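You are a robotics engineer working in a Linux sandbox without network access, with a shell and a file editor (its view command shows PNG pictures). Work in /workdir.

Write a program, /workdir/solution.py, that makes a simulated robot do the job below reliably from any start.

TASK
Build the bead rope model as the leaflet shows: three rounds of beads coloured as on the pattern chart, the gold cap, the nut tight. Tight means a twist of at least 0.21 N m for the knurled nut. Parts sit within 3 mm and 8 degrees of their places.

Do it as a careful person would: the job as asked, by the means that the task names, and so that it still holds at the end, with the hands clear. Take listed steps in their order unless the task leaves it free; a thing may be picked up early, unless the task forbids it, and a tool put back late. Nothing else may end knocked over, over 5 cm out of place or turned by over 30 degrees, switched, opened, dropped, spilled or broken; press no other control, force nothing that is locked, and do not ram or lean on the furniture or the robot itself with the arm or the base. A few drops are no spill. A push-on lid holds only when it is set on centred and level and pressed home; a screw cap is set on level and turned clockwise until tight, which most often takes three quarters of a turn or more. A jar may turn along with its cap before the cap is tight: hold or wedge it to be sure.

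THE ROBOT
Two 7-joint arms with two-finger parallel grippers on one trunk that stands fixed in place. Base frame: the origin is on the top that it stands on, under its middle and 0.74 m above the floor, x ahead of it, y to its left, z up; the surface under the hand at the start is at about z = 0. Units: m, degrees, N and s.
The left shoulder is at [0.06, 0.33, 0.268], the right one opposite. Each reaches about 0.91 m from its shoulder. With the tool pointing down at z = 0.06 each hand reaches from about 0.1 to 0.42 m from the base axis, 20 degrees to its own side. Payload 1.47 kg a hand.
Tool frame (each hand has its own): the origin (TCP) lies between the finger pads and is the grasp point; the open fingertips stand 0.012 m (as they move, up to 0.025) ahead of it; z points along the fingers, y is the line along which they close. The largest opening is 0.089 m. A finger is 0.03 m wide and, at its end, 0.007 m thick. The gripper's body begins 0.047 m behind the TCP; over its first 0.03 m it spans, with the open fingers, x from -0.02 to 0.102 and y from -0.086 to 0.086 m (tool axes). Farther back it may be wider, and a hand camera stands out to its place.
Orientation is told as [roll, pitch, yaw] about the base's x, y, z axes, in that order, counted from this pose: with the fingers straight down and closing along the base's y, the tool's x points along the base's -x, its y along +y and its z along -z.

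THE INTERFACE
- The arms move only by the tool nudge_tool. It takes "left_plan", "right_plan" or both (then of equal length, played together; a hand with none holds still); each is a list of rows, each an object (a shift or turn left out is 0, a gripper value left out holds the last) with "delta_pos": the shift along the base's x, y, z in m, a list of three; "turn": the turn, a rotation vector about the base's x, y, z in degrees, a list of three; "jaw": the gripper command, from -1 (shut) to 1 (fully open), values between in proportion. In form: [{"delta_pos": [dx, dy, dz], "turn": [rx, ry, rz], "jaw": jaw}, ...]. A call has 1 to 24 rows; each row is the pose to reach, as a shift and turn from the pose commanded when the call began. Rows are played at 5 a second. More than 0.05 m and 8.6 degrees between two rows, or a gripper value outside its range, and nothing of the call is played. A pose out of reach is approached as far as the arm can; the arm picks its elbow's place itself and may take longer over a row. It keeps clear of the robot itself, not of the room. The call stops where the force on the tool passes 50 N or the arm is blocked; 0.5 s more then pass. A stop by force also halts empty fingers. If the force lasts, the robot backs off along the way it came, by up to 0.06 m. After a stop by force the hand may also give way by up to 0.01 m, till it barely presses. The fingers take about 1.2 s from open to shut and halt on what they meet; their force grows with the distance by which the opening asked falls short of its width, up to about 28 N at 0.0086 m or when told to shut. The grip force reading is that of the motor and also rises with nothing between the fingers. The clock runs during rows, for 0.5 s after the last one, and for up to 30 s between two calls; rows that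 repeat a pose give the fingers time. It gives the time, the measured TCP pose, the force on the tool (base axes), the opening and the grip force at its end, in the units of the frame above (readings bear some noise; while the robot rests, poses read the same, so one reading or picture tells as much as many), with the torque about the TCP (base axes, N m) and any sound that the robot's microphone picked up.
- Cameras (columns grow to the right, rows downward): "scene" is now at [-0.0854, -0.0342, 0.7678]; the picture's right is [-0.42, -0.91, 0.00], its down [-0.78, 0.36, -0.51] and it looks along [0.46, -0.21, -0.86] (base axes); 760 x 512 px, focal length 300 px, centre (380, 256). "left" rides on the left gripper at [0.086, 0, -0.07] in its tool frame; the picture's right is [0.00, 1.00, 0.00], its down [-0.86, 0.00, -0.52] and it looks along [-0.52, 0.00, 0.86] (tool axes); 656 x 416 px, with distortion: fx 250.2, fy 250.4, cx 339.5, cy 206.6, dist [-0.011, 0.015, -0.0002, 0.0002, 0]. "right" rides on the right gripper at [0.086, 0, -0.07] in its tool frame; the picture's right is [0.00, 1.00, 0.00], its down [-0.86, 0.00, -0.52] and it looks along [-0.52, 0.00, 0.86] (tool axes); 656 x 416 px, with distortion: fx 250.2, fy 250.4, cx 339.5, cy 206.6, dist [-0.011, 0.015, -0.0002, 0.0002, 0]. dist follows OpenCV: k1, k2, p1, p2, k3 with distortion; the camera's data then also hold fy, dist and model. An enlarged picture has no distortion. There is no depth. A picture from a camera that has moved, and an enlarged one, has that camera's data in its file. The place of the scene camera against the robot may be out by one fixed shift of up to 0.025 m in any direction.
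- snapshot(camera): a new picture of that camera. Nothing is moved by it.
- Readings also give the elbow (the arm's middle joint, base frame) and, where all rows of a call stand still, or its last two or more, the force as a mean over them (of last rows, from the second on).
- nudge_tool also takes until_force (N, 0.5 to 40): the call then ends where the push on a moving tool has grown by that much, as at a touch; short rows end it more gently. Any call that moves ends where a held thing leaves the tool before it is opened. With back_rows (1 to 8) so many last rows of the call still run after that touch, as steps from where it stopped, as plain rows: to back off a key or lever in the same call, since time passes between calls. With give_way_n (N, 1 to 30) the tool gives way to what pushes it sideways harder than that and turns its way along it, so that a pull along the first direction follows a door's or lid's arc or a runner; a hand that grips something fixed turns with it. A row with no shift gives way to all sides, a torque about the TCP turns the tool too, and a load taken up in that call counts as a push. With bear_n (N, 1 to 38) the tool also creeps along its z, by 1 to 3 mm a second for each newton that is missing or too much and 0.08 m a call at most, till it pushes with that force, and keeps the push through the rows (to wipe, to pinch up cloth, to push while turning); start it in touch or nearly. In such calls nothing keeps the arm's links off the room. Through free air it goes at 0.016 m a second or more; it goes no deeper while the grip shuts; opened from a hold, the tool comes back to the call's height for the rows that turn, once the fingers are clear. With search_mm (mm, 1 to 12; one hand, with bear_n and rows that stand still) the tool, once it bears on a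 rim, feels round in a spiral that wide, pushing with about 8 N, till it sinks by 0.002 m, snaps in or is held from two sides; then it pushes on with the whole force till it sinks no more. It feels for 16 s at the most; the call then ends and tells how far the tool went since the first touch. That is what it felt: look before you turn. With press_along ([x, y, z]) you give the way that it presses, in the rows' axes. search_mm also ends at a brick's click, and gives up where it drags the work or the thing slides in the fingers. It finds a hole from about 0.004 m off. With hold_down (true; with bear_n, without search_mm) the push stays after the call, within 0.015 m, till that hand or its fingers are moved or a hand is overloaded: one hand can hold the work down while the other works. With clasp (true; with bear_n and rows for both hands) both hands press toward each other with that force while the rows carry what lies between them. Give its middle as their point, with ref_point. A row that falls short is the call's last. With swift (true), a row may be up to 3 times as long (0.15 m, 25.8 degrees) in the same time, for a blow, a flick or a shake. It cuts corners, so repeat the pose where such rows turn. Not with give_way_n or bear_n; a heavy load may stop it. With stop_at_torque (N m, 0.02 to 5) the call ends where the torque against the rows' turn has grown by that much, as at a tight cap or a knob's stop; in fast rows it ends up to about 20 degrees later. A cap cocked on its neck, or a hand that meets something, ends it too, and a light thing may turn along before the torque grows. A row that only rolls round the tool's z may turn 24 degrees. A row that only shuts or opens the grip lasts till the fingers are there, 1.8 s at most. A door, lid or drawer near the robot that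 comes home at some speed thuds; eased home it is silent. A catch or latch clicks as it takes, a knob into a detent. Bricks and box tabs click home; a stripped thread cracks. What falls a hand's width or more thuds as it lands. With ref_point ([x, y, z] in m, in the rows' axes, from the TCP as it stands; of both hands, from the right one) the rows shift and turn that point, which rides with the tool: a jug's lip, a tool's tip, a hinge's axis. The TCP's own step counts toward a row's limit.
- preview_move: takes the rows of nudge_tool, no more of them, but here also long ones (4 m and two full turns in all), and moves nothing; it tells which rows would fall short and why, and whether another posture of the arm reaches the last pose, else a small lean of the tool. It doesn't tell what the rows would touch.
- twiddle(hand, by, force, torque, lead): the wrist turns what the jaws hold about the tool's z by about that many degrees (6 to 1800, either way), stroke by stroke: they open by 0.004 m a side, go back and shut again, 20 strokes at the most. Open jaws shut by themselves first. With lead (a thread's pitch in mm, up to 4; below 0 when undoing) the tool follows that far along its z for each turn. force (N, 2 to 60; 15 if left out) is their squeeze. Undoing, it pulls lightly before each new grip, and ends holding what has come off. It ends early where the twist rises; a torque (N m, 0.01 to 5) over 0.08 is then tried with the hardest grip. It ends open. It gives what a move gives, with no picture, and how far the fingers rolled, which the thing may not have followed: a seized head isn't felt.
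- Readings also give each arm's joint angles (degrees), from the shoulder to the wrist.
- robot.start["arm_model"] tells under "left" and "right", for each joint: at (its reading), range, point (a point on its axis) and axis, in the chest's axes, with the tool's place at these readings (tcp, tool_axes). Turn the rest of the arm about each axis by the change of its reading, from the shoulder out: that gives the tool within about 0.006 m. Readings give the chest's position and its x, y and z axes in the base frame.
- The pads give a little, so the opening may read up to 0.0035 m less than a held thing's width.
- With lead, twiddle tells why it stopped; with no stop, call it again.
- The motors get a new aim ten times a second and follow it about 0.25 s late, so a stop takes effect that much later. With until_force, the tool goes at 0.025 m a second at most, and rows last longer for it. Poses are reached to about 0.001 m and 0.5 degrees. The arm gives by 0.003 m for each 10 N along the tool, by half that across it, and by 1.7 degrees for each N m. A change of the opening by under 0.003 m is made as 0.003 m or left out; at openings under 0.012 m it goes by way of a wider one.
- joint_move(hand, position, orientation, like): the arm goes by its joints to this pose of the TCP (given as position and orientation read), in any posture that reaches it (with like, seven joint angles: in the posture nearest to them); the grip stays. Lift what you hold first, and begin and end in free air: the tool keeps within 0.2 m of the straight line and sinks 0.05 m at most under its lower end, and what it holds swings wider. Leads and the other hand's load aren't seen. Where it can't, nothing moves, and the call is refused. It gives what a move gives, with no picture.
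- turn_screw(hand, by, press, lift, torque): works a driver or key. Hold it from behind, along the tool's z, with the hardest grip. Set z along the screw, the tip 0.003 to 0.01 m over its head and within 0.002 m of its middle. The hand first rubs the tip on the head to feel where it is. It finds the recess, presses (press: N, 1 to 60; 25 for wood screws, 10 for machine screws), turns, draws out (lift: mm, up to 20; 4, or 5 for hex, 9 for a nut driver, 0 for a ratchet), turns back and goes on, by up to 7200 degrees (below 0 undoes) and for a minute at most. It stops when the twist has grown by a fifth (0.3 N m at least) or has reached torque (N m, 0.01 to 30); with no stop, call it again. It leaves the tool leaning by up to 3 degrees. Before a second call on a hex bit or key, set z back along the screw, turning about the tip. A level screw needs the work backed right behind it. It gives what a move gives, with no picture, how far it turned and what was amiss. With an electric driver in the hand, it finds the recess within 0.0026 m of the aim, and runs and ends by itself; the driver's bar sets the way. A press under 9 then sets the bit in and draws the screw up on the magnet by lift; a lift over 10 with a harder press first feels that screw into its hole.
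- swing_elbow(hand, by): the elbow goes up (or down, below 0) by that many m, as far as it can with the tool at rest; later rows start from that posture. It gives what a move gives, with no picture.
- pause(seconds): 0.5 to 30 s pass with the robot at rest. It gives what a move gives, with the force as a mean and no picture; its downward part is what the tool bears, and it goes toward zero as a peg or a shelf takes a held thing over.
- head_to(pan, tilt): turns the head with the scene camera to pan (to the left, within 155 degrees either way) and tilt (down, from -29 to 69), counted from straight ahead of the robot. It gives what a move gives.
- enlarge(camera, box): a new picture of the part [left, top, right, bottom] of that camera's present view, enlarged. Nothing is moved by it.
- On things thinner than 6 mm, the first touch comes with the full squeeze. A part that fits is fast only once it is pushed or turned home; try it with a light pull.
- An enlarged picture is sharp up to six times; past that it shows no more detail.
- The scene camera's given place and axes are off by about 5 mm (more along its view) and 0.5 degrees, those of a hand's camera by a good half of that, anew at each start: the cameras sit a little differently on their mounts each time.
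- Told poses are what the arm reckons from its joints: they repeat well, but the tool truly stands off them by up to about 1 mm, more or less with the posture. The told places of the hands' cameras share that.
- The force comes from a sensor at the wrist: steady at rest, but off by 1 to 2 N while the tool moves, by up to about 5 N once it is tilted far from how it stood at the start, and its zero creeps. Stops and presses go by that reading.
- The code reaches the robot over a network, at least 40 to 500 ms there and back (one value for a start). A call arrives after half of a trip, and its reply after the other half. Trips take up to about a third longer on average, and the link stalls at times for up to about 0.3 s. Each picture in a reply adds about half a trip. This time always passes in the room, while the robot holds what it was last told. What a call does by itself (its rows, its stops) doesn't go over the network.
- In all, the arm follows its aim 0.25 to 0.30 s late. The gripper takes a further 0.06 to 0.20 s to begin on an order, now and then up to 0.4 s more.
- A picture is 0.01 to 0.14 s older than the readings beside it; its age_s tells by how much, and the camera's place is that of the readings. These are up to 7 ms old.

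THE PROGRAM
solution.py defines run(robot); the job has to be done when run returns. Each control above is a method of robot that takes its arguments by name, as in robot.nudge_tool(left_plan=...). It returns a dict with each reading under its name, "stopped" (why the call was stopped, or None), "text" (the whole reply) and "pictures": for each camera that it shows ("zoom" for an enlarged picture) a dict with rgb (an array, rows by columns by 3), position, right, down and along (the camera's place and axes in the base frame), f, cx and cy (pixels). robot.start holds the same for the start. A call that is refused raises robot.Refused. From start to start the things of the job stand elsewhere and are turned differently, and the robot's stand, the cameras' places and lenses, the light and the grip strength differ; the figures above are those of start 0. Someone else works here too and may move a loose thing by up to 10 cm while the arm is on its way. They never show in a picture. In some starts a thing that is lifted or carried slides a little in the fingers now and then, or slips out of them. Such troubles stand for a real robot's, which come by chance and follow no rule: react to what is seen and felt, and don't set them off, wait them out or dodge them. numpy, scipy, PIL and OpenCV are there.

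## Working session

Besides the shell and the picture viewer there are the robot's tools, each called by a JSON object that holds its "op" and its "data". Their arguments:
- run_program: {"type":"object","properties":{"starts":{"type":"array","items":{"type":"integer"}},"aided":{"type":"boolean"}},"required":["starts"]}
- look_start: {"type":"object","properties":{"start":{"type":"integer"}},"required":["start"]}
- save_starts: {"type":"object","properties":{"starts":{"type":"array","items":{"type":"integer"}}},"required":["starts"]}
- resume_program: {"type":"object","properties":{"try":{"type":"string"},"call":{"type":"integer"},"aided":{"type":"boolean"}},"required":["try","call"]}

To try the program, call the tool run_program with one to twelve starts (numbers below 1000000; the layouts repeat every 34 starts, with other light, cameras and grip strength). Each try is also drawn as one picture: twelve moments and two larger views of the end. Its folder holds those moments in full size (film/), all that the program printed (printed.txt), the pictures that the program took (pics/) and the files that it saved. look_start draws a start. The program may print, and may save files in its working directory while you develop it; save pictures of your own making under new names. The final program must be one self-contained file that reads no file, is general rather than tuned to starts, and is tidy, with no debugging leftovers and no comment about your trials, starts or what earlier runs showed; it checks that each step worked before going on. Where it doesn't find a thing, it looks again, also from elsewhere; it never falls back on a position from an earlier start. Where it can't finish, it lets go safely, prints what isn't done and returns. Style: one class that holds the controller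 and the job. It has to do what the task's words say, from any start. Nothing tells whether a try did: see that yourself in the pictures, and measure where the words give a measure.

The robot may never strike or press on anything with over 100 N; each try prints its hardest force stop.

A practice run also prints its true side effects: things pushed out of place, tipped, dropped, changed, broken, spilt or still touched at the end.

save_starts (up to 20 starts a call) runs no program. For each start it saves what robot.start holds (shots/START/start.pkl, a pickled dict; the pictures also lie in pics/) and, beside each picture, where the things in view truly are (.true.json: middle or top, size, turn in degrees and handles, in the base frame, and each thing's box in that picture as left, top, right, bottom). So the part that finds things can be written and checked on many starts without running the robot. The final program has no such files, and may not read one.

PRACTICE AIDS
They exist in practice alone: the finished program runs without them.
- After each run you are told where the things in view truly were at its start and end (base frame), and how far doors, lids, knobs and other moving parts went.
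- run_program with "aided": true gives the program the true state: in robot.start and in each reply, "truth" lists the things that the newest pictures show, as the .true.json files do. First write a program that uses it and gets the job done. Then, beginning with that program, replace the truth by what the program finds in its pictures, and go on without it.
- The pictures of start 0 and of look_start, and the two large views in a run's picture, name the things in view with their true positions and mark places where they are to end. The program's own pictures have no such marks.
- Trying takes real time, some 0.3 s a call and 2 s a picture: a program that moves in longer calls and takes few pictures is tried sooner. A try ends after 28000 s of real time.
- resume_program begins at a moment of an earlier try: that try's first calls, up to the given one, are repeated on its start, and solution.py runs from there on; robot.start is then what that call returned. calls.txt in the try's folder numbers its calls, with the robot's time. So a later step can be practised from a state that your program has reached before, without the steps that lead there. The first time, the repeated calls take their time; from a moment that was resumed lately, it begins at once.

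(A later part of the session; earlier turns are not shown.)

```bash
cd /workdir; cat parts/20_vision.py
```

```text
    # ------------------------------------------------------------------ pictures

    def lens_of(self, picture, hand):
        """A hand camera's place and axes in the tool frame, with its focal length, centre and size."""
        place, axes = self.tool(hand)
        facing = Rotation.from_matrix(np.array([picture[name] for name in ("right", "down", "along")]).T).as_matrix()
        return SimpleNamespace(place=(picture["position"] - place) @ axes, axes=axes.T @ facing, f=picture["f"],
                               centre=np.array([picture["cx"], picture["cy"]]), size=np.array(picture["rgb"].shape[1::-1]))

    def view_from(self, tool, opening, hand="right", lens=None):
        """The geometry of a picture taken at this place and axes of the TCP, with a mask of the hand's own fingers."""
        lens = lens or self.lenses[hand]
        place, axes = tool
        view = SimpleNamespace(f=lens.f, centre=lens.centre, size=lens.size, hand=hand, tool=tool,
                               told=(place + axes @ self.lenses[hand].place, axes @ self.lenses[hand].axes),
                               fingers=np.zeros(lens.size[::-1], np.uint8))
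        face, tip = opening / 2, self.fingertip(opening)
        pad = [(x, face + thick, tip - back) for x in (-0.015, 0.015) for thick, back in ((0, 0), (0.007, 0), (0, 0.04), (0.014, 0.04))]
        links = [(x, y, z) for x in (-0.018, 0.018) for y, z in (
            (face + 0.002, tip - 0.04), (face + 0.018, tip - 0.038), (face + 0.037, tip - 0.06), (0.05, -0.09), (0.012, -0.08))]
        margin = 0.0005 if self.calibrated and hand == "right" else 0.005
        for part in (pad, links):
            for side in (-1, 1):
                self.paint(view, view.fingers, place + np.multiply(part, [1, side, 1]) @ axes.T, margin)
        return view

    def make_view(self, picture, hand="right"):
        """A picture just taken, undistorted and white-balanced, with its geometry."""
        lens = self.lens_of(picture, hand)
        view = self.view_from(self.tool(hand), self.width(hand), hand, lens)
        rgb = np.asarray(picture["rgb"], np.float32) / 255
        if picture.get("dist") is not None:
            matrix = np.array([[lens.f, 0, lens.centre[0]], [0, lens.f, lens.centre[1]], [0, 0, 1]])
            told = matrix + np.diag([0, picture.get("fy", lens.f) - lens.f, 0])
            maps = cv2.initUndistortRectifyMap(told, np.asarray(picture["dist"], float), None, matrix,
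                                               tuple(map(int, lens.size)), cv2.CV_32FC1)
            rgb = cv2.remap(rgb, *maps, cv2.INTER_LINEAR, borderMode=cv2.BORDER_REPLICATE)
            view.fingers[(np.minimum(*maps) < 0) | (maps[0] > lens.size[0] - 1) | (maps[1] > lens.size[1] - 1)] = 1
        if hand not in self.white:
            _, saturation, value = cv2.split(cv2.cvtColor(rgb, cv2.COLOR_RGB2HSV))
            grey = rgb[(saturation < 0.3) & (value > 0.2) & (value < 0.9)]
            self.white[hand] = np.median(grey / grey.mean(1, keepdims=True), 0) if len(grey) else np.ones(3, np.float32)
        view.rgb = rgb / self.white[hand]
        view.hsv = cv2.cvtColor(cv2.GaussianBlur(view.rgb, (0, 0), 0.6), cv2.COLOR_RGB2HSV)
        view.hsv[..., 0] = (view.hsv[..., 0] + 90) % 360 - 90
        return view

    def look(self, hand="right"):
        return self.make_view(self.robot.snapshot(camera=hand)["pictures"][hand], hand)

    def look_closely(self, points):
        """An enlarged picture of these points, taken at rest."""
        self.order("pause", seconds=0.5)
        whole = self.view_from(self.tool(), self.width())
        pixels = self.project(whole, points).clip(0, whole.size)
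        share = np.clip((np.ptp(pixels, axis=0) / whole.size).max(), 0.17, 1)
        corner = np.clip((pixels.min(0) + pixels.max(0) - share * whole.size) / 2, 0, (1 - share) * whole.size)
        box = [int(value) for value in (*corner, *(corner + share * whole.size))]
        return self.make_view(self.robot.enlarge(camera="right", box=box)["pictures"]["zoom"])

    def camera(self, view, mount=None):
        """Place and axes of a view's camera, corrected by how it sits on its mount."""
        mount = self.mount[view.hand] if mount is None else mount
        place, axes = view.told
        return place + axes @ mount[:3], axes @ Rotation.from_rotvec(mount[3:]).as_matrix()

    def project(self, view, points, mount=None):
        place, axes = self.camera(view, mount)
        local = (points - place) @ axes
        return view.centre + view.f * local[..., :2] / np.maximum(local[..., 2:], 1e-3)

    def on_level(self, view, pixel, height):
        """Where a pixel's ray meets a level plane, or None."""
        place, axes = self.camera(view)
        ray = axes @ np.append((pixel - view.centre) / view.f, 1)
        return place + ray * (height - place[2]) / ray[2] if ray[2] < -0.2 * np.linalg.norm(ray) else None

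    def scale(self, view, points):
        """Pixels to a metre at these points."""
        place, axes = self.camera(view)
        return view.f / np.maximum((points - place) @ axes[:, 2], 1e-3)

    def paint(self, view, mask, points, margin=0.0):
        """Marks the picture of the points' convex hull in a mask."""
        place, axes = self.camera(view)
        depth = (points - place) @ axes[:, 2]
        ahead, behind = points[depth >= 0.01], points[depth < 0.01]
        if not len(ahead):
            return
        if len(behind):
            share = (depth[depth >= 0.01, None] - 0.01) / (depth[depth >= 0.01, None] - depth[depth < 0.01])
            ahead = np.vstack([ahead, (ahead[:, None] + share[..., None] * (behind - ahead[:, None])).reshape(-1, 3)])
        hull = cv2.convexHull(np.round(self.project(view, ahead)).clip(-30000, 30000).astype(np.int32))
        cv2.fillConvexPoly(mask, hull, 1)
        if margin:
            cv2.polylines(mask, [hull], True, 1, int(2 * margin * np.median(self.scale(view, ahead))) + 1)

    @staticmethod
    def unmasked(view, pixels, mask, border=2):
        inside = ((pixels >= border) & (pixels < view.size - 1 - border)).all(-1)
        column, row = np.moveaxis(np.clip(pixels + 0.5, 0, view.size - 1).astype(int), -1, 0)
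        return inside & (mask[row, column] == 0)

    @staticmethod
    def sample(image, pixels):
        flat = np.float32(pixels).reshape(len(pixels), -1, 2)
        values = cv2.remap(image, flat[..., 0], flat[..., 1], cv2.INTER_LINEAR, borderMode=cv2.BORDER_REPLICATE)
        return values.reshape(pixels.shape[:-1] + image.shape[2:])

    @staticmethod
    def tinted(hsv, name):
        low, high = HUES[name]
        least = {"wood": 0.2, "yellow": 0.4}.get(name, 0.3)
        return (hsv[..., 0] > low) & (hsv[..., 0] < high) & (hsv[..., 1] > least) & (hsv[..., 2] > 0.07)

    # ------------------------------------------------------------------ the boards

    @classmethod
    def board_points(cls, pose, spots):
        """Points (across, up) of a board that stands at pose = [x, y, heading of its lower edge]."""
        pose = np.asarray(pose)[..., None, :]
        slope = cls.unit(pose[..., 2] + 90) * np.cos(BOARD_LEAN) + UP * np.sin(BOARD_LEAN)
        return pose * [1, 1, 0] + spots[:, :1] * cls.unit(pose[..., 2]) + spots[:, 1:] * slope

    def board_corners(self, name):
        half = BOARDS[name][0] / 2
        front = self.board_points(self.boards[name], np.array([(u, v) for u in (-half, half) for v in (0, BOARD_HEIGHT)]))
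        return np.vstack([front, front[1::2] * [1, 1, 0]])

    def find_board(self, name, views):
        """The pose at which the board's drawings match the views best, or None."""
        width, marks = BOARDS[name]

        def pattern(pitch):
            across, up = np.arange(pitch / 2, width, pitch) - width / 2, np.arange(pitch / 2, 0.27, pitch)
            spots = np.stack(np.meshgrid(across, up), -1).reshape(-1, 2)
            shade = np.ones(len(spots))
            for u, v, a, b, level in marks:
                depth = (1 - np.linalg.norm((spots - (u, v)) / (a, b), axis=1)) * min(a, b)
                shade = np.minimum(shade, 1 - (1 - level) * np.clip(0.5 + depth / 0.008, 0, 1))
            return spots, shade

        def score(poses, spots, shade):
            points, total = self.board_points(poses, spots), 0
            for view, image in zip(views, images):
                pixels = self.project(view, points)
                seen = self.unmasked(view, pixels, view.fingers)
                count = seen.sum(-1, keepdims=True) + 1e-6
                values = self.sample(image, pixels.clip(-9, 9999))
                a, b = ((x - (x * seen).sum(-1, keepdims=True) / count) * seen for x in (values, shade))
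                match = (a * b).sum(-1) / np.sqrt(((a * a).sum(-1) + 0.02 * count[:, 0]) * ((b * b).sum(-1) + 0.01))
                total = total + np.maximum(match, 0) ** 3 * count[:, 0] / len(shade)
            return total

        images = [np.log(cv2.GaussianBlur(view.rgb.min(2), (0, 0), 1.5) + 0.03) for view in views]
        step = width / 12
        grid = np.stack(np.meshgrid(np.arange(0.2, 1.0, step), np.arange(-0.7, 0.4, step), np.arange(-60, 61, 10)), -1)
        grid = grid.reshape(-1, 3)
        grid[:, 2] += np.degrees(np.arctan2(grid[:, 1], grid[:, 0])) - 60
        spots, shade = pattern(width / 20)
        coarse = np.concatenate([np.flatnonzero(part)[::max(part.sum() // 25, 1)] for part in (shade < 0.5, shade > 0.95)])
        scores = np.concatenate([score(part, spots[coarse], shade[coarse])
                                 for part in np.array_split(grid, len(grid) // 2000 + 1)])
        near = grid[np.argsort(-scores)[:300]]
        near = near[np.argsort(-score(near, spots, shade))[:4]]
        best = min((minimize(lambda pose: -score(pose[None], spots, shade)[0], start, method="Nelder-Mead",
                             options={"initial_simplex": start + np.vstack([np.zeros(3), np.diag([0.01, 0.01, 5])]),
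                                      "xatol": 0.05, "fatol": 0.002}) for start in near), key=lambda result: result.fun)
        return best.x if -best.fun > 0.5 else None

    def read_chart(self, views):
        """The colours of the three rounds, anticlockwise from the chart's right; None if a dot is unclear."""
        around = np.array([(0, 0), (1, 0), (-1, 0), (0, 1), (0, -1)]) * 0.004
        points = self.board_points(self.boards["chart"], (CHART_DOTS[:, :, None] + around).reshape(-1, 2))
        votes = np.zeros((len(COLOURS), len(points)))
        for view in views:
            pixels = self.project(view, points)
            hsv = self.sample(view.hsv, pixels.clip(-9, 9999))
            votes += [self.tinted(hsv, colour) & self.unmasked(view, pixels, view.fingers) for colour in COLOURS]
        votes = votes.reshape(len(COLOURS), 3, 6, -1).sum(-1)
        if (votes.max(0) < np.maximum(4, 0.75 * votes.sum(0))).any():
            return None
        return [[COLOURS[k] for k in row] for row in votes.argmax(0)]

    # ------------------------------------------------------------------ things on the desk

    def blind_mask(self, view):
        """Pixels in which the desk isn't seen: the fingers, the boards and the stand."""
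        mask = view.fingers.copy()
        for name in self.boards:
            self.paint(view, mask, self.board_corners(name), 0.003)
        if self.held is not None:
            self.paint(view, mask, self.held_points(view.tool, 0.003))
        if self.stand is not None:
            shape = [(PIN_RING + BEAD.radius, z) for z in (STAND_FLOOR, STAND_FLOOR + BEAD.height * max(self.filled))]
            self.paint(view, mask, self.pin_foot(None) + self.solid(shape, 24), 0.002)
            if self.capped:
                self.paint(view, mask, self.pin_foot(None) + self.solid([(CAP.radius, 0.09), (CAP.radius, 0.13)], 24), 0.002)
        return mask

    def blobs(self, view, kind, mask, near_blind, split=True):
        """The round patches of a mask that are as large as a part of this kind would be there."""
        found = []
        for contour in cv2.findContours(np.uint8(mask), cv2.RETR_EXTERNAL, cv2.CHAIN_APPROX_NONE)[0]:
            hull = cv2.convexHull(contour)
            moments = cv2.moments(hull)
            if moments["m00"] < 20:
                continue
            pixel = np.array([moments["m10"], moments["m01"]]) / moments["m00"]
            place = self.on_level(view, pixel, BLOB_HEIGHT)
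            if place is None or not (-0.2 < place[0] < 1.0 and -0.85 < place[1] < 0.4):
                continue
            slant = np.hypot(1, np.linalg.norm(pixel - view.centre) / view.f)
            radius = PARTS[kind].radius * self.scale(view, place)
            size = (moments["m00"] + cv2.arcLength(hull, True) / 2) / (np.pi * radius ** 2 * slant)
            spread = np.linalg.eigvalsh([[moments["mu20"], moments["mu11"]], [moments["mu11"], moments["mu02"]]])
            cut = 1 - self.unmasked(view, contour[:, 0].astype(float), near_blind, 1).mean()
            if 0.55 < size < 1.55 and spread[1] < (1.5 * slant) ** 2 * spread[0] and cut < 0.15:
                if self.stands_out(view, kind, contour[:, 0] - pixel, pixel):
                    found.append(SimpleNamespace(kind=kind, place=place, range=np.linalg.norm(place - self.camera(view)[0])))
            elif split and 1 < size < 6 and radius > 6:
                for piece in self.pieces(view, contour, 0.65 * radius):
                    found += self.blobs(view, kind, piece, near_blind, split=False)
        return found

    def stands_out(self, view, kind, spokes, pixel):
        """Tells a part from a shadow or a stain: it has a sharp outline, and the nut is dark and grey all over."""
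        outward = spokes / (np.linalg.norm(spokes, axis=1, keepdims=True) + 1e-9)
        inner, outer = (np.log(self.sample(view.rgb, pixel + spokes + step * outward) + 0.03) for step in (-2.5, 3))
        sharpness = np.median(np.linalg.norm(outer - inner, axis=1))
        if kind != "nut":
            return sharpness > 0.3
        return sharpness > 0.5 and np.median(self.sample(view.hsv, pixel + 0.6 * spokes)[:, 1]) < 0.25

    @staticmethod
    def pieces(view, contour, neck):
        """Masks of the parts of a patch that hang together by narrow necks."""
        patch = cv2.drawContours(np.zeros_like(view.fingers), [contour], 0, 1, -1)
        count, cores = cv2.connectedComponents(np.uint8(cv2.distanceTransform(patch, cv2.DIST_L2, 5) > neck))
        return [cv2.distanceTransform(np.uint8(cores != core), cv2.DIST_L2, 5) < neck for core in range(1, count)]

    def masks(self, view):
        """For each kind of part, masks of the pixels that have its colour, the widest last."""
        masks = {colour: [self.tinted(view.hsv, colour)] for colour in COLOURS}
        value = view.hsv[..., 2]
        span = int(6 * NUT.radius * view.f / self.camera(view)[0][2]) | 1
        desk = cv2.morphologyEx(value, cv2.MORPH_CLOSE, np.ones((span, span), np.uint8))
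        plain = (view.hsv[..., 1] < 0.4) & ~np.any([mask[0] for mask in masks.values()], 0) | (value < 0.07)
        return dict(masks, cap=masks["yellow"], nut=[(value < share * desk) & plain for share in (0.35, 0.45, 0.55)])

    def detect(self, view):
        """The loose beads, the cap and the nut that a view shows."""
        blind = self.blind_mask(view)
        near_blind = cv2.dilate(blind, np.ones((3, 3), np.uint8))
        found = self.agreed([blob for kind, masks in self.masks(view).items() for mask in masks
                             for blob in self.blobs(view, kind, mask & (blind == 0), near_blind)], 0.015)
        taken = [(self.shoulders["right"], 0.08), (np.zeros(2), 0.06)] + [(s.place[:2], 0.024) for s in found if s.kind != "nut"]
        if self.stand is not None:
            taken.append((self.stand[:2], STAND_RADIUS))
        return [seen for seen in found
                if seen.kind != "nut" or all(np.linalg.norm(seen.place[:2] - place) > gap for place, gap in taken)]

    @staticmethod
    def agreed(sightings, spread):
        """Groups sightings of the same kind and place; gives each group's mean, the best seen first."""
        groups = []
        for seen in sorted(sightings, key=lambda s: s.range):
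            group = next((g for g in groups if g[0].kind == seen.kind and np.linalg.norm(g[0].place - seen.place) < spread), None)
            groups.append([seen]) if group is None else group.append(seen)
        things = [SimpleNamespace(kind=g[0].kind, axis=UP, votes=len(g), range=g[0].range,
                                  place=np.average([s.place for s in g], 0, [s.range ** -4 for s in g])) for g in groups]
        return sorted(things, key=lambda thing: (-thing.votes, thing.range))

    def spot_stand(self, views):
        """The middle of the wooden disc on the grey desk, roughly, or None. Once known, it is sought near its last place."""
        step = 0.004
        grid = np.stack(np.meshgrid(np.arange(0.05, 0.9, step), np.arange(-0.75, 0.3, step), [0.02], indexing="ij"), -1)[:, :, 0]
        offsets = np.arange(-23, 24) * step
        radius = np.hypot(*np.meshgrid(offsets, offsets))
        rim, beside = np.float32((radius > 0.046) & (radius < 0.066)), np.float32((radius > 0.072) & (radius < 0.09))
        wood, seen = np.zeros(grid.shape[:2], np.float32), np.zeros(grid.shape[:2], np.float32)
        for view in views:
            blind = view.fingers.copy()
            for name in self.boards:
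                self.paint(view, blind, self.board_corners(name), 0.003)
            pixels = self.project(view, grid).clip(-9, 9999)
            clear = self.unmasked(view, pixels, blind)
            seen += clear
            wood += clear * self.sample(np.float32(self.tinted(view.hsv, "wood")), pixels)
        shares = [cv2.filter2D(wood / np.maximum(seen, 1), -1, kernel / kernel.sum()) for kernel in (rim, beside)]
        match = shares[0] - shares[1]
        if self.stand is not None:
            match[np.linalg.norm(grid[..., :2] - self.stand[:2], axis=2) > 0.15] = 0
        best = np.unravel_index(match.argmax(), match.shape)
        return grid[best][:2] if match[best] > 0.3 else None
```

```bash
cd /workdir; cat parts/25_fit.py parts/30_map.py
```

```text
    # ------------------------------------------------------------------ fitting shapes to edges

    def outline(self, view, points, place, count=90, mount=None):
        """Evenly spread points on a convex solid's outline, in its own frame, with their outward normals in the picture."""
        pixels = self.project(view, place(points), mount)
        hull = cv2.convexHull(np.float32(pixels), returnPoints=False)[:, 0]
        following = np.roll(hull, -1)
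        sides = pixels[following] - pixels[hull]
        lengths = np.linalg.norm(sides, axis=1) + 1e-9
        ends = np.cumsum(lengths)
        along = (np.arange(count) + 0.5) / count * ends[-1]
        k = np.searchsorted(ends, along)
        share = ((ends[k] - along) / lengths[k])[:, None]
        normals = sides[k, ::-1] * [1, -1] / lengths[k, None]
        normals *= np.sign(((pixels[hull[k]] - pixels[hull].mean(0)) * normals).sum(1, keepdims=True))
        return points[hull[k]] * share + points[following[k]] * (1 - share), normals

    def edges(self, image, pixels, normals, reach, half=None, length=2.0):
        """Shift along each normal to the clearest edge, and its strength.

        A one-channel image must fall outwards; with half, a pair of edges that far to either side is sought.
        """
        extra = 1.0 if half is None else np.ceil(half.max()) + 1.0
        steps = np.arange(-np.ceil(reach) - extra, np.ceil(reach) + extra + 0.01, 0.5)
        beside = np.linspace(-length, length, 5)[:, None] * (normals[:, ::-1] * [1, -1])[:, None, None]
        profile = self.sample(image, pixels[:, None, None] + steps[:, None, None] * normals[:, None, None] + beside).mean(2)
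        slope = np.zeros_like(profile)
        slope[:, 2:-2] = profile[:, :-4] - profile[:, 4:] + profile[:, 1:-3] - profile[:, 3:-1]
        slope = np.linalg.norm(slope, axis=2) if slope.ndim == 3 else np.maximum(slope, 0)
        if half is not None:
            slope = np.array([np.sqrt(np.interp(steps - h, steps, s) * np.interp(steps + h, steps, s))
                              for s, h in zip(slope, half)])
        weighted = slope * np.where(np.abs(steps) <= reach, 1 - 0.3 * (steps / reach) ** 2, 0)
        k, rows = weighted.argmax(1).clip(1, len(steps) - 2), np.arange(len(pixels))
        before, peak, after = (slope[rows, k + d] for d in (-1, 0, 1))
        fine = np.clip(0.5 * (before - after) / np.minimum(before - 2 * peak + after, -1e-9), -1, 1)
        return steps[k] + 0.5 * fine, peak * ((peak >= before) & (peak >= after))

    def trace(self, view, image, points, normals, place, reach, mask, mount=None, half=None, least=0.03):
        """Matches model points with edges of the picture."""
        pixels = self.project(view, place(points), mount)
        keep = self.unmasked(view, pixels, mask)
        if not keep.any():
            return []
        points, normals, pixels = points[keep], normals[keep], pixels[keep]
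        shift, strength = self.edges(image, pixels, normals, reach, None if half is None else half[keep],
                                     2.0 if half is None else 4.0)
        return [SimpleNamespace(view=view, points=points, normals=normals, targets=pixels + shift[:, None] * normals,
                                strength=strength, weights=np.clip(strength / least - 1, 0, 2) / 2)]

    def fit(self, start, doubt, pose_of, traces_of, reaches):
        """Moves a model's parameters till its edges lie on the picture's; gives them and the share of edges that agree."""
        def misses(values, traces):
            place, mount = pose_of(values)
            return np.concatenate([((self.project(t.view, place(t.points), mount) - t.targets) * t.normals).sum(1)
                                   for t in traces])

        start, doubt = np.asarray(start, float), np.asarray(doubt, float)
        values = start.copy()
        for reach in reaches:
            traces = traces_of(values, reach)
            if not traces:
                return values, 0.0
            weights = np.concatenate([t.weights for t in traces])
            for _ in range(4):
                miss = misses(values, traces)
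                slopes = np.array([misses(values + step, traces) - miss for step in np.diag(doubt * 1e-3)]).T * 1e3
                trust = weights / (1 + (miss / (0.3 * reach)) ** 2)
                values = values - doubt * np.linalg.solve((slopes.T * trust) @ slopes + np.eye(len(values)),
                                                          (slopes.T * trust) @ miss + (values - start) / doubt)
        return values, float(np.mean((np.abs(misses(values, traces)) < 1.5) & (weights > 0)))

    @staticmethod
    def placing(origin, turn):
        """The map from a part's own frame to the base frame; turn is a rotation vector in degrees."""
        axes = Rotation.from_rotvec(turn, degrees=True).as_matrix()
        return lambda points: origin + points @ axes.T

    def stand_traces(self, view, place, reach, mount=None, rim=True, pins=True):
        """The edges of the stand's wooden disc and of its pins, as far as beads, pins and fingers leave them free."""
        feet, tops = np.vstack([PIN_RING * self.unit(np.arange(6) * 60.0), np.zeros(3)]), [PIN_TOP] * 6 + [ROD_TOP]
        columns = [(foot, 0.0045, top + 0.002) for foot, top in zip(place(feet), tops)]
        for foot, count in zip(place(feet), self.filled):
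            top = STAND_FLOOR + count * BEAD.height
            columns += [(foot, BEAD.radius + 0.001, top - 0.003), (foot, BEAD.radius - 0.003, top + 0.001)][:2 * count]
        eye, mask = self.camera(view, mount)[0], view.fingers.copy()
        if self.held is not None:
            self.paint(view, mask, self.held_points(view.tool, 0.002))
        if self.capped:
            self.paint(view, mask, place(self.solid(CAP.shape + CAP.rings, 24) + CAP_SEAT * UP), 0.003)

        def free(points):
            rays = place(points) - eye
            clear = np.ones(len(points), bool)
            for foot, radius, top in columns:
                nearest = rays[:, :2] @ (foot - eye)[:2] / ((rays[:, :2] ** 2).sum(1) + 1e-9)
                entry = (top - eye[2]) / rays[:, 2]
                passing = eye + np.minimum(np.maximum(nearest, entry), 1)[:, None] * rays
                own = (np.linalg.norm((rays + eye - foot)[:, :2], axis=1) < 1e-4) & (radius < 0.01)
                clear &= (entry > 1) | (np.linalg.norm((passing - foot)[:, :2], axis=1) > radius) | own
            return clear

        traces = []
        if rim:
            points, normals = self.outline(view, self.solid(STAND_SHAPE, 90), place, 120, mount)
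            keep = free(points)
            red, blue = view.rgb[..., 0], view.rgb[..., 2]
            image = view.rgb if reach < 3 else cv2.GaussianBlur(np.minimum((red - blue) / (red + blue + 0.03), 0.3), (0, 0), 1)
            traces += self.trace(view, image, points[keep], normals[keep], place, reach, mask, mount)
        if pins:
            points = np.array([foot + UP * z for foot, top in zip(feet, tops) for z in np.arange(top - 0.003, 0.045, -0.004)])
            points = points[free(points)]
            if len(points):
                along = self.project(view, place(points + 0.001 * UP), mount) - self.project(view, place(points), mount)
                normals = along[:, ::-1] * [1, -1] / (np.linalg.norm(along, axis=1, keepdims=True) + 1e-9)
                half = np.where(points[:, :2].any(1), PIN_RADIUS, ROD_RADIUS) * self.scale(view, place(points))
                traces += self.trace(view, view.rgb, points, normals, place, min(reach, 5), mask, mount, half)
        return traces

    def fit_stand(self, view, guess, turned=True):
        """The stand's [x, y, heading] in one close view, from a guess that is good to about 1 cm, or None.

        Unless it may have been turned, the guess's heading counts for more than a few glimpses of pins.
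        """
        def pose_of(values):
            return self.placing(values[[0, 1, 3]], UP * values[2]), None

        def rim(values, reach):
            return self.stand_traces(view, pose_of(values)[0], reach, pins=False)

        def whole(values, reach):
            return self.stand_traces(view, pose_of(values)[0], reach)

        def match(heading):
            place = self.placing(values[[0, 1, 3]], UP * heading)
            strengths = [t.strength for t in self.stand_traces(view, place, 1.5, rim=False)]
            return np.mean(np.minimum(strengths, 0.3)) if strengths else 0

        wide = 0.012 * self.scale(view, np.append(guess[:2], 0.02))
        lift = 0.0002 if self.calibrated else 0.005
        values, _ = self.fit(np.append(guess, 0), [0.02, 0.02, 1, lift], pose_of, rim, (wide, wide / 2, 5, 3))
        values[2] = max(guess[2] + np.arange(-30, 30, 1.5), key=match) if turned else guess[2]
        values, share = self.fit(values, [0.003, 0.003, 3 if turned else 0.3, lift], pose_of, whole, (4, 2.5, 2))
        return values[:3] if share > 0.5 else None

    def fit_mount(self, views, guesses):
        """The camera's shift and turn on its mount and the stand's pose, from views all round the stand, or None."""
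        def pose_of(values):
            return self.placing(values[:3] * [1, 1, 0], UP * values[2]), values[3:]

        def traces_of(values, reach):
            place, mount = pose_of(values)
            return [t for view in views for t in self.stand_traces(view, place, reach, mount, pins=reach < 6)]

        headings = np.array([guess[2] for guess in guesses])
        heading = headings[0] + np.median((headings - headings[0] + 30) % 60 - 30)
        start = np.concatenate([np.mean(guesses, 0)[:2], [heading], self.mount["right"]])
        values, share = self.fit(start, [0.01, 0.01, 5] + [0.003] * 3 + [0.006] * 3, pose_of, traces_of, (24, 12, 6, 4, 3, 2, 2))
        return (values[3:], values[:3]) if share > 0.6 else None

    def ring(self, view, radius, height, place, count=40):
        """Points on a circle about a part's axis, with their outward normals in the picture."""
        points = self.solid([(radius, height)], count)
        pixels = self.project(view, place(points))
        normals = (np.roll(pixels, -1, 0) - np.roll(pixels, 1, 0))[:, ::-1] * [1, -1]
        normals *= np.sign(((pixels - pixels.mean(0)) * normals).sum(1, keepdims=True))
        return points, normals / (np.linalg.norm(normals, axis=1, keepdims=True) + 1e-9)

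    def fit_part(self, view, kind, middle, axis, moves, doubt, reaches=(10, 6, 3, 2), mask=None):
        """A part's middle and axis in the base frame, from a guess, with the share of its edges that agree.

        The moves are the directions in which it may be shifted (three) and the lines about which it may be turned (two).
        """
        part, upright = PARTS[kind], Rotation.align_vectors([axis], [UP])[0]
        shade, body = np.log(view.rgb + 0.05) / 3, self.solid(part.shape, 48)
        mask = view.fingers if mask is None else mask

        def pose_of(values):
            turn = Rotation.from_rotvec(values[3:] @ moves[3:], degrees=True) * upright
            return self.placing(middle + values[:3] @ moves[:3] - turn.apply(part.middle * UP), turn.as_rotvec(degrees=True)), None

        def traces_of(values, reach):
            place = pose_of(values)[0]
            foot, top = place(np.array([0 * UP, part.height * UP]))
            faces = (self.camera(view)[0] - top) @ (top - foot) > 0.1 * part.height * np.linalg.norm(self.camera(view)[0] - top)
            lines = [self.outline(view, body, place, 50)] + [self.ring(view, *ring, place) for ring in part.rings if faces]
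            return [t for line in lines for t in self.trace(view, shade, *line, place, reach, mask)]

        values, share = self.fit(np.zeros(5), doubt, pose_of, traces_of, reaches)
        found, above = pose_of(values)[0](np.array([part.middle * UP, (part.middle + 1) * UP]))
        return SimpleNamespace(kind=kind, middle=found, axis=above - found, share=share)

    def fit_held(self, view):
        """The held part's middle and axis in the tool frame, or None if the view doesn't show it."""
        place, axes = view.tool
        kind, middle, axis = self.held.kind, self.held.middle, self.held.axis
        moves, doubt = np.vstack([axes.T, axes.T[:2]]), [0.003, 0.001, 0.003, 2, 10]
        guesses = [(middle, axis)]
        for _ in range(2):
            best = max((self.fit_part(view, kind, place + axes @ m, axes @ a, moves, doubt) for m, a in guesses),
                       key=lambda fit: fit.share)
            if best.share > 0.75:
                break
            guesses = [(middle + [x, 0, z], Rotation.from_euler("y", tilt, degrees=True).apply(axis))
                       for x in (-0.004, 0, 0.004) for z in np.arange(-0.008, 0.0081, 0.002) for tilt in (-15, 0, 15)]
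        if best.share < 0.5:
            return None
        return SimpleNamespace(kind=kind, middle=(best.middle - place) @ axes, axis=best.axis @ axes, share=best.share)

    def fit_resting(self, view, thing):
        """A part on the desk, upright or else on its side: its middle and axis, or None if the view doesn't show it."""
        def best(height, axes, doubt):
            return max((self.fit_part(view, thing.kind, np.append(thing.place[:2], height) + shift, axis, moves, doubt)
                        for axis in axes for shift in shifts), key=lambda fit: fit.share)

        part, moves = PARTS[thing.kind], np.eye(3)[[0, 1, 2, 0, 2]]
        shifts = np.vstack([np.zeros(3), self.solid([(0.18 * part.radius, 0)], 6)])
        fit = best(part.middle, [UP], [0.003, 0.003, 0.0003, 0.1, 0.1])
        if fit.share < 0.6 and thing.kind != "cap":
            lying = best(part.radius, self.unit(np.arange(0, 360, 20.0)), [0.003, 0.003, 0.0001, 0.1, 10])
            fit = lying if lying.share > fit.share + 0.1 else fit
        return fit if fit.share > 0.45 else None
    # ------------------------------------------------------------------ knowing where things are

    def still_needed(self, kind):
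        """How many parts of this kind should lie on the desk."""
        if kind in COLOURS:
            count = sum(self.plan[level][pin] == kind for pin in range(6) for level in range(self.filled[pin], 3))
        else:
            count = not (self.capped if kind == "cap" else self.nut_on)
        return count - (self.held is not None and self.held.kind == kind)

    def of_kind(self, kind):
        return [thing for thing in self.things if thing.kind == kind]

    def all_known(self):
        return all(len(self.of_kind(kind)) >= self.still_needed(kind) for kind in PARTS)

    def sweep(self, lookout):
        """Pictures taken all round from above this place."""
        twists = np.linspace(25, 325, 6)[::1 if self.polar(self.pose())[3] < 175 else -1]
        poses = [np.array([*lookout, self.bearing(lookout) + twist, 0]) for twist in twists]
        opening = None if self.held else 0.089
        if self.boards:
            self.travel(poses[0])
        views = []
        for pose in poses:
            self.must(not self.go(pose, opening=opening), "the hand was stopped while looking round")
            views.append(self.look())
        return views

    def list_things(self, views):
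        groups = self.agreed([blob for view in views for blob in self.detect(view)], 0.02)
        self.things = [thing for kind in PARTS
                       for thing in [g for g in groups if g.kind == kind and g.votes > 1][:self.still_needed(kind)]]
        self.visited += [thing.place[:2] for thing in self.things]

    def look_round(self, views=()):
        """Looks for the stand and the loose parts from one place after another, till all are found."""
        views = list(views)
        for lookout in LOOKOUTS:
            if views:
                self.list_things(views)
                if self.all_known():
                    return
            views += self.sweep(lookout)
            self.follow_stand(views[-6:])
        self.list_things(views)

    def follow_stand(self, views):
        """Takes up the stand's new place if these pictures show that it was moved."""
        place = self.spot_stand(views)
        if place is not None and np.linalg.norm(place - self.stand[:2]) > 0.02:
            self.stand[:2], self.stand_sure = place, False

    def notice(self):
        """Takes a picture and brings the places of the things near the hand up to date."""
        def near(thing, reach):
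            return np.linalg.norm(thing.place[:2] - view.tool[0][:2]) < reach

        def gone(thing):
            pixels = self.project(view, thing.place + self.solid([(0.7 * PARTS[thing.kind].radius, 0)], 12))
            return (near(thing, 0.12) and self.unmasked(view, pixels, blind, 10).all()
                    and self.sample(np.float32(masks[thing.kind][-1]), pixels).mean() < 0.3)

        view = self.look()
        if view.tool[0][2] > ROD_TOP:
            self.follow_stand([view])
        sightings = [seen for seen in self.detect(view) if near(seen, 0.2)]
        blind, masks, kept = self.blind_mask(view), self.masks(view), []
        self.paint(view, blind, self.stand_points())
        for thing in self.things:
            same = [seen for seen in sightings if seen.kind == thing.kind and np.linalg.norm(seen.place - thing.place) < 0.02]
            if same:
                thing.place = same[0].place
                sightings = [seen for seen in sightings if seen is not same[0]]
            if same or not gone(thing):
                kept.append(thing)
        self.things = kept
        for seen in sightings:
            if seen.kind in COLOURS or len(self.of_kind(seen.kind)) < self.still_needed(seen.kind):
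                self.things.append(seen)

    def forget(self, thing):
        self.things = [other for other in self.things if other is not thing]

    def stand_points(self):
        return self.pin_foot(None) + self.solid([(STAND_RADIUS + 0.01, 0.015), (PIN_RING, PIN_TOP), (0.005, ROD_TOP)], 16)

    def above_stand(self, twist):
        """Goes above the stand, follows it if it was moved, and gives a close picture of it."""
        for _ in range(6):
            self.travel(np.array([*self.stand[:2], VIEW_HEIGHT, self.bearing(self.stand) + twist, 0]))
            place = self.spot_stand([self.look()])
            if place is None:
                self.follow_stand(self.sweep(LOOKOUTS[0]))
                continue
            shift, self.stand[:2] = np.linalg.norm(place - self.stand[:2]), place
            if shift < 0.015:
                return self.look_closely(self.stand_points())
        raise RuntimeError("the stand wasn't found")

    def track_stand(self, view):
        """Refines the stand's pose in a close view; tells whether the stand is still where it was."""
        stand = self.fit_stand(view, self.stand, turned=False)
        unmoved = stand is not None and np.linalg.norm(stand[:2] - self.stand[:2]) < 0.003
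        self.stand, self.stand_sure = stand if unmoved else self.stand, self.stand_sure and unmoved
        return unmoved

    def colour_share(self, view, kind, middle):
        """The share of the upper side of an upright part at this place that shows the part's colour."""
        radius, top = PARTS[kind].radius, PARTS[kind].shape[-1][1] - PARTS[kind].middle
        hsv = self.sample(view.hsv, self.project(view, middle + self.solid([(0.55 * radius, top), (0.8 * radius, top - 0.005)], 16)))
        if kind == "nut":
            return np.mean(~self.tinted(hsv, "yellow") & (hsv[:, 2] < 0.6 * np.percentile(view.hsv[..., 2], 75)))
        return np.mean(self.tinted(hsv, "yellow" if kind == "cap" else kind))

    def measure_stand(self):
        """Finds the stand anew, from two sides that agree; the beads on it tell which pin is which."""
        def match(heading):
            self.stand = np.append(pose[:2], heading)
            return sum(self.colour_share(view, self.plan[count - 1][pin], self.bead_seat(pin, count - 1))
                       for pin, count in enumerate(self.filled) if count)

        before, poses, twist = self.stand.copy(), [], self.polar(self.pose())[3]
        for twist in sorted(np.arange(45, 330, 55), key=lambda other: abs(other - twist)):
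            view = self.above_stand(twist)
            pose = self.fit_stand(view, np.append(self.stand[:2], before[2]))
            if pose is None:
                continue
            pose[2] = max(pose[2] + np.arange(-180, 180, 60), key=lambda other: match(other) - abs(other - before[2]) / 600)
            self.stand = pose.copy()
            for other in poses:
                if (np.abs(pose - other) < [0.002, 0.002, 2.5 if min(self.filled) < 3 else 360]).all():
                    pose = (pose + other) / 2
                    self.stand, self.stand_sure = before if (np.abs(pose - before) < [0.001, 0.001, 1]).all() else pose, True
                    self.things = [thing for thing in self.things if np.linalg.norm(thing.place[:2] - pose[:2]) > STAND_RADIUS]
                    return
            poses.append(pose)
        raise RuntimeError("the stand couldn't be measured")

    def calibrate(self):
        """Measures how the camera sits on the hand, and the stand's pose, from four sides of the stand."""
        for attempt in range(4):
            views, guesses = [], []
            for twist in (np.arange(40, 311, 90) - 5 * attempt)[::1 if self.polar(self.pose())[3] < 175 else -1]:
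                views.append(self.above_stand(twist))
                guesses.append(self.fit_stand(views[-1], self.stand))
            if all(guess is not None for guess in guesses) and np.ptp(guesses, axis=0)[:2].max() < 0.025:
                result = self.fit_mount(views, guesses)
                if result is not None:
                    (self.mount["right"], self.stand), self.calibrated, self.stand_sure = result, True, True
                    return
        raise RuntimeError("the stand couldn't be measured")

    def study_chart(self, views):
        """Reads the chart from close in front of it."""
        dots = self.board_points(self.boards["chart"], CHART_DOTS.reshape(-1, 2))
        close = []
        for distance, side in ((0.15, 0), (0.18, -0.08), (0.2, 0.08)):
            place = (self.boards["chart"] * [1, 1, 0] + 0.39 * UP - distance * self.unit(self.boards["chart"][2] + 90)
                     + side * self.unit(self.boards["chart"][2]))
            poses = np.array([self.drawn_in(np.array([*place, self.bearing(place) + twist, 0])) for twist in TWISTS])
            sights = [self.view_from((pose[:3], self.axes_of(pose)), self.width()) for pose in poses]
            hidden = [(~self.unmasked(sight, self.project(sight, dots), sight.fingers, 15)).sum()
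                      + np.linalg.norm(self.project(sight, dots) - sight.centre, axis=1).mean() / sight.f for sight in sights]
            self.travel(poses[np.argmin(hidden)])
            close.append(self.look_closely(self.board_corners("chart")[:4]))
            pose = self.find_board("chart", views + close)
            self.boards["chart"] = self.boards["chart"] if pose is None else pose
            self.plan = self.read_chart(close)
            if self.plan is not None:
                return
        raise RuntimeError("the chart couldn't be read")

    def survey(self):
        """Finds the boards, the stand and the parts, and reads the chart."""
        self.must(not self.go(LEFT_PARKED, hand="left"), "the left hand was stopped on its way aside")
        views, place, self.stand = [], None, None
        lookouts, self.lookouts = self.lookouts, self.lookouts[1:] + self.lookouts[:1]
        for lookout in lookouts:
            views += self.sweep(lookout)
            boards = {name: self.find_board(name, views) for name in BOARDS}
            if all(pose is not None for pose in boards.values()):
                self.boards = boards
                place = self.spot_stand(views)
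            if place is not None:
                break
        self.must(place is not None, "the leaflet, the chart or the stand wasn't found")
        self.stand = np.append(place, 0)
        self.calibrate()
        pose = self.find_board("leaflet", views)
        self.boards["leaflet"] = self.boards["leaflet"] if pose is None else pose
        self.study_chart(views)
        self.stand[2] -= 60 * np.round((self.stand[2] - self.boards["chart"][2]) / 60)
        self.look_round(views)
```

```bash
cd /workdir; cat parts/90_dev.py parts/91_run.py mk.sh off.py sh.py t18.py; ls runs | tail -30
```

```text
# ---------------- development tail
import pickle, time, traceback, copy
np.set_printoptions(precision=4, suppress=True, linewidth=200)
T0 = time.time()
class Cut(Exception): pass
class Dev(BeadRope):
    n = 0
    truth = None
    quiet = ()
    def log(self, *a):
        print('%6.1f' % self.state['time_s'], *a)
    def memory(self):
        return {k: copy.deepcopy(v) for k, v in self.__dict__.items() if k not in ('robot', 'state')}
    def order(self, control, **kw):
        r = super().order(control, **kw)
        if control == 'twiddle' or r.get('stopped') or r.get('sound') or 'short' in r['text'] or 'heard' in r['text'] or 'sound' in r['text']:
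            self.log('REPLY', control, str(r.get('stopped'))[:90], r.get('sound'), '|', ' / '.join(l for l in r['text'].split('\n') if not l.startswith(('left_', 'right_j', 'right_e', 'right_o', 'right_f', 'stopped in', 'right joints', 'chest', 'time_s', 'head', 'truth')))[:600])
        return r
    def make_view(self, picture, hand='right'):
        self.n += 1
        st = {k: v for k, v in self.state.items() if k not in ('pictures', 'arm_model', 'text', 'truth')}
        pickle.dump((picture, st, self.truth, self.memory()), open('p%03d.pkl' % self.n, 'wb'))
        v = super().make_view(picture, hand); v.n = self.n
        return v
    def true(self, name, near):
        c = [t for t in self.truth or [] if name in t['name']]
        if not c: return None
        t = min(c, key=lambda t: np.linalg.norm(np.array(t['centre']) - near))
        return np.array(t['centre']), t['yaw'], t['tilt']

class Spy:
    def __init__(self, robot):
        self._r = robot; self.start = robot.start; self.Refused = robot.Refused; self.job = None; self.count = 0
    def __getattr__(self, name):
        f = getattr(self._r, name)
        def g(**kw):
            if self.count > 1400 or time.time() - T0 > 1500: raise Cut('dev limit')
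            r = f(**kw); self.count += 1
            if name in ('snapshot', 'enlarge'): self.job.truth = r.get('truth')
            return r
        return g

def wrap(name, show):
    f = getattr(BeadRope, name)
    def g(self, *a, **kw):
        r = f(self, *a, **kw)
        s = show(self, r, *a, **kw)
        if s is not None: self.log('c%d p%d' % (self.robot.count, self.n), name, s)
        return r
    setattr(Dev, name, g)
R = lambda x, k=1: None if x is None else np.round(np.asarray(x, float) * k, 1).tolist()

LOG = open('log.txt', 'w')
_print = print
def print(*a, **k):
    _print(*a, file=LOG, flush=True)
    if a and (str(a[0]).startswith(('Trying', 'Not done', 'The bead')) or 'END' in a): _print(*a)
wrap('calibrate', lambda s, r: (R(s.mount['right'][:3], 1e3), R(np.degrees(s.mount['right'][3:])), s.stand))
wrap('survey', lambda s, r: ([''.join(c[0] for c in x) for x in s.plan], s.stand, s.boards, len(s.things)))
wrap('plan_grip', lambda s, r, *a: 'NONE' if r is None else (r[0].kind, R(r[0].place[:2], 1e3), R(s.polar(r[1])[3:]), [round(float(w[2]), 2) for w in r[2]], a[1]))
wrap('take', lambda s, r, *a: (s.width(), s.held and R(s.held.middle, 1e3)))
wrap('fit_resting', lambda s, r, v, t: 'NONE' if r is None else (round(r.share, 2), R((r.middle - t.place)[:2], 1e3), R(r.axis)))
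wrap('in_reach', lambda s, r, w: None if r else (R(s.polar(w[-1])[[0,3,4]]), R(s.polar(w[-1])[1],1e3)))
def fh(s, r, v):
    p, A = s.tool(); t = s.true(s.held.kind, p + A @ s.held.middle)
    out = ['NONE'] if r is None else [round(r.share, 2), R(r.middle, 1e3), R(np.degrees(r.axis[:2]))]
    if t and np.linalg.norm(t[0] - p) < 0.04: out += ['true', R((t[0] - p) @ A, 1e3), t[2]]
    return out
wrap('fit_held', fh)
wrap('fit_stand', lambda s, r, *a, **k: 'NONE' if r is None else R(r, [1e3, 1e3, 1]))
wrap('lower', lambda s, r, pin, yaw, h, f: (pin, R([h, r], 1e3), s.state['right_wrist_force']))
def sa(s, r, kind, middle, view):
    fit = s.fit_part(view, kind, middle, UP, np.eye(3)[[0, 1, 2, 0, 1]], [0.001, 0.001, 0.001, 2, 2], (6, 3, 2))
    return bool(r), kind, round(fit.share, 2), R(fit.middle - middle, 1e3), R(np.degrees(fit.axis[:2]))
wrap('seen_at', sa)
wrap('turn_nut', lambda s, r, d, z: (round(r, 2), R(s.pose()[:3] - s.pin_foot(None), 1e3), R(s.polar(s.pose())[3]), s.state['right_wrist_force'], s.width(), int(time.time() - T0)))
wrap('grip_nut', lambda s, r, *a: (R(s.pose()[:3] - s.pin_foot(None), 1e3), r['right_wrist_force'], r['right_ft_torque'], s.state['right_wrist_force'], s.width(), int(time.time() - T0)))
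wrap('right_posture', lambda s, r: None if abs(s.state['right_joint angles'][2]) < 18 else ('LEFT', s.state['right_joint angles']))
wrap('confirm', lambda s, r, t: (r, s.filled))
for name in ('look_round', 'measure_stand', 'put_down', 'recover'): wrap(name, lambda s, r, *a: (len(s.things), R(s.stand, [1e3, 1e3, 1])))
def run(robot):
    spy = Spy(robot); job = spy.job = Dev(spy)
    try:
        job.build()
        job.finish()
    except Exception:
        print('Trying CRASH', traceback.format_exc(limit=-3))
    pickle.dump(job.memory(), open('end.mem', 'wb')); job.log('END', int(time.time() - T0), 's real, calls', spy.count, job.filled, job.capped, job.nut_on, job.is_tight(), R(job.torques, 100))
#!/bin/bash
cd /workdir
if [ "$1" = final ]; then cat parts/[0-8]*.py > solution.py; else cat parts/[0-8]*.py parts/90_dev.py parts/${1:-91_run.py} > solution.py; fi
python3 -m pyflakes solution.py 2>/dev/null; python3 -c "import ast;ast.parse(open('solution.py').read())"; wc -l solution.py
import numpy as np, cv2, time, json, pickle, glob, copy, sys
from mont import mont
exec(''.join(open(f).read() for f in sorted(glob.glob('/workdir/parts/[0-8]*.py'))))
np.set_printoptions(precision=4,suppress=True,linewidth=200)
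def rundir(run,start): return '/workdir/runs/%03d_start%d'%(run,start)
def L(run,start,n,job=None):
    """job and view of picture n"""
    pic,st,truth,mem=pickle.load(open(rundir(run,start)+'/p%03d.pkl'%n,'rb'))
    j=job or BeadRope.__new__(BeadRope)
    if job is None: j.__dict__.update(mem)
    j.state=st; j.truth=truth
    v=j.make_view(pic,'right'); v.n=n
    return j,v
def count(run,start): return len(glob.glob(rundir(run,start)+'/p*.pkl'))
def u8(v,g=1): return np.uint8(np.clip(np.maximum(v.rgb,0)**g*255,0,255))
def dots(im,P,c=(0,0,255),r=1):
    for p in np.reshape(P,(-1,2)):
        if abs(p).max()<3000: cv2.circle(im,(int(round(p[0])),int(round(p[1]))),r,c,-1)
    return im
def label(im,t):
    cv2.putText(im,str(t),(4,18),0,0.6,(0,0,0),3); cv2.putText(im,str(t),(4,18),0,0.6,(255,255,255),1); return im
R=lambda x,k=1: None if x is None else np.round(np.asarray(x,float)*k,1).tolist()
from off import *
# sh.py cols run:start:n,n,...
cols=int(sys.argv[1]); ims=[]
for a in sys.argv[2:]:
    run,start,ns=a.split(':')
    for n in map(int,ns.split(',')):
        j,v=L(int(run),int(start),n); ims.append(label(cv2.resize(u8(v,0.8),(656,418)),'s%s p%d t%.1f w%.1f'%(start,n,j.state['time_s'],j.width()*1e3)))
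mont(ims,'v/a.png',cols,1 if cols<4 else 0.75)
from off import *
j,v=L(21,11,125)
t=j.of_kind('pink')[0]; print(t.place, j.pose())
for pitch in (0,-10,10,-20,20,-30,30,40,50):
    P=j.grip_poses(t,0.005,pitch); g=j.clearance(P,BEAD.width+SPARE_OPENING,j.obstacles(but=t))
    print(pitch,[(int(round(j.polar(p)[3])),round(x*1e3)) for p,x in zip(P,g) if x>-0.012])
013_start13
014_start13
015_start13
016_start13
017_start13
018_start0
018_start13
018_start19
018_start3
018_start4
018_start8
019_start0
019_start13
019_start4
019_start8
020_start1
020_start10
020_start2
020_start5
020_start6
020_start7
020_start9
021_start10
021_start11
021_start12
021_start14
021_start15
021_start16
021_start18
021_start7
```

```bash
cd /workdir; cat t20.py; echo ----; cat t21.py; ls shots | head -50; cat slips.py
```

```text
from off import *
ims=[]
for k in [(21,15,106),(20,5,124),(21,14,124),(21,15,124)]:
    j,v=L(*k); pan=float(sys.argv[6])
    A=Rotation.from_euler('z',pan,degrees=True).as_matrix()
    im=cv2.resize(u8(v,0.5),None,fx=3,fy=3)
    def line(P,c):
        q=j.project(v,np.array(P)@A.T)*3+1
        cv2.polylines(im,[np.int32(q.clip(-5000,5000))],True,c,1)
    x0,x1,w,z=map(float,sys.argv[1:5])
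    line([(x0,-w,z),(x1,-w,z),(x1,w,z),(x0,w,z)],(255,0,0))
    for z in (0,0.036): line(j.solid([(0.047,z)],30),(0,255,0))
    for z in (0.1,0.15,0.2): line(j.solid([(0.014,z)],30)+[float(sys.argv[5]),0,0],(0,0,255))
    c=j.project(v,np.array([0,0,0.09]))*3
    x,y=np.clip(c-[330,280],0,np.array(im.shape[1::-1])-[660,560]).astype(int)
    ims.append(label(im[y:y+560,x:x+660].copy(),k))
mont(ims,'v/a.png',2,0.85)
----
from off import *
def ray(k,px):
    j,v=L(*k); c=j.project(v,np.array([0,0,0.09]))*3
    xy=np.clip(c-[330,280],0,v.size*3-[660,560]).astype(int)
    p=(np.array(px)/0.85+xy-1)/3; o,A=j.camera(v); d=A@np.append((p-v.centre)/v.f,1); return o,d/np.linalg.norm(d)
def tri(obs):
    R_=[ray(*o) for o in obs]; M=[np.eye(3)-np.outer(d,d) for o,d in R_]
    x=np.linalg.solve(sum(M),sum(m@o for m,(o,d) in zip(M,R_))); print(R(x,1e3),[R(np.linalg.norm(m@(x-o)),1e3) for m,(o,d) in zip(M,R_)])
tri([((20,5,124),(434,220)),((21,15,124),(396,196)),((21,15,106),(545,380)),((21,14,124),(245,144))])
tri([((20,5,124),(292,118)),((21,15,124),(240,114)),((21,14,124),(128,184))])
tri([((20,5,124),(58,320)),((21,15,124),(103,348))])
tri([((20,5,124),(198,410)),((21,15,124),(250,383)),((21,14,124),(385,385))])
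0
1
10
11
12
13
14
15
16
17
18
19
2
3
4
5
6
7
8
9
import glob,re,sys,numpy as np,pickle
for f in sorted(glob.glob('runs/*_start*/log.txt')):
    if int(f[5:8])<int(sys.argv[1]): continue
    L=open(f).read().split('\n'); take=None; st=None; grip=None
    for i,l in enumerate(L):
        m=re.search(r'^ *([\d.]+) .* take \(',l)
        if m: take=float(m.group(1))
        m=re.search(r"plan_grip \('(\w+)', \[([-\d.]+), ([-\d.]+)",l)
        if m: grip=m.groups()
        m=re.search(r'fit_stand \[([-\d.]+), ([-\d.]+)',l)
        if m: st=np.array([float(m.group(1)),float(m.group(2))])/1e3
        if 'held thing left' in l and take and grip and st is not None:
            p=np.array(eval(re.search(r'right_position: (\[.*?\])',l).group(1)))
            g=np.array(grip[1:],float)/1e3
            print(f[5:16],grip[0],'t %.0f dt %.1f'%(float(l.split()[0]),float(l.split()[0])-take),'z %.2f'%p[2],'from grip %.3f'%np.linalg.norm(p[:2]-g),'to stand %.3f'%np.linalg.norm(p[:2]-st), l.split('heard')[1][:20] if 'heard' in l else '')
```

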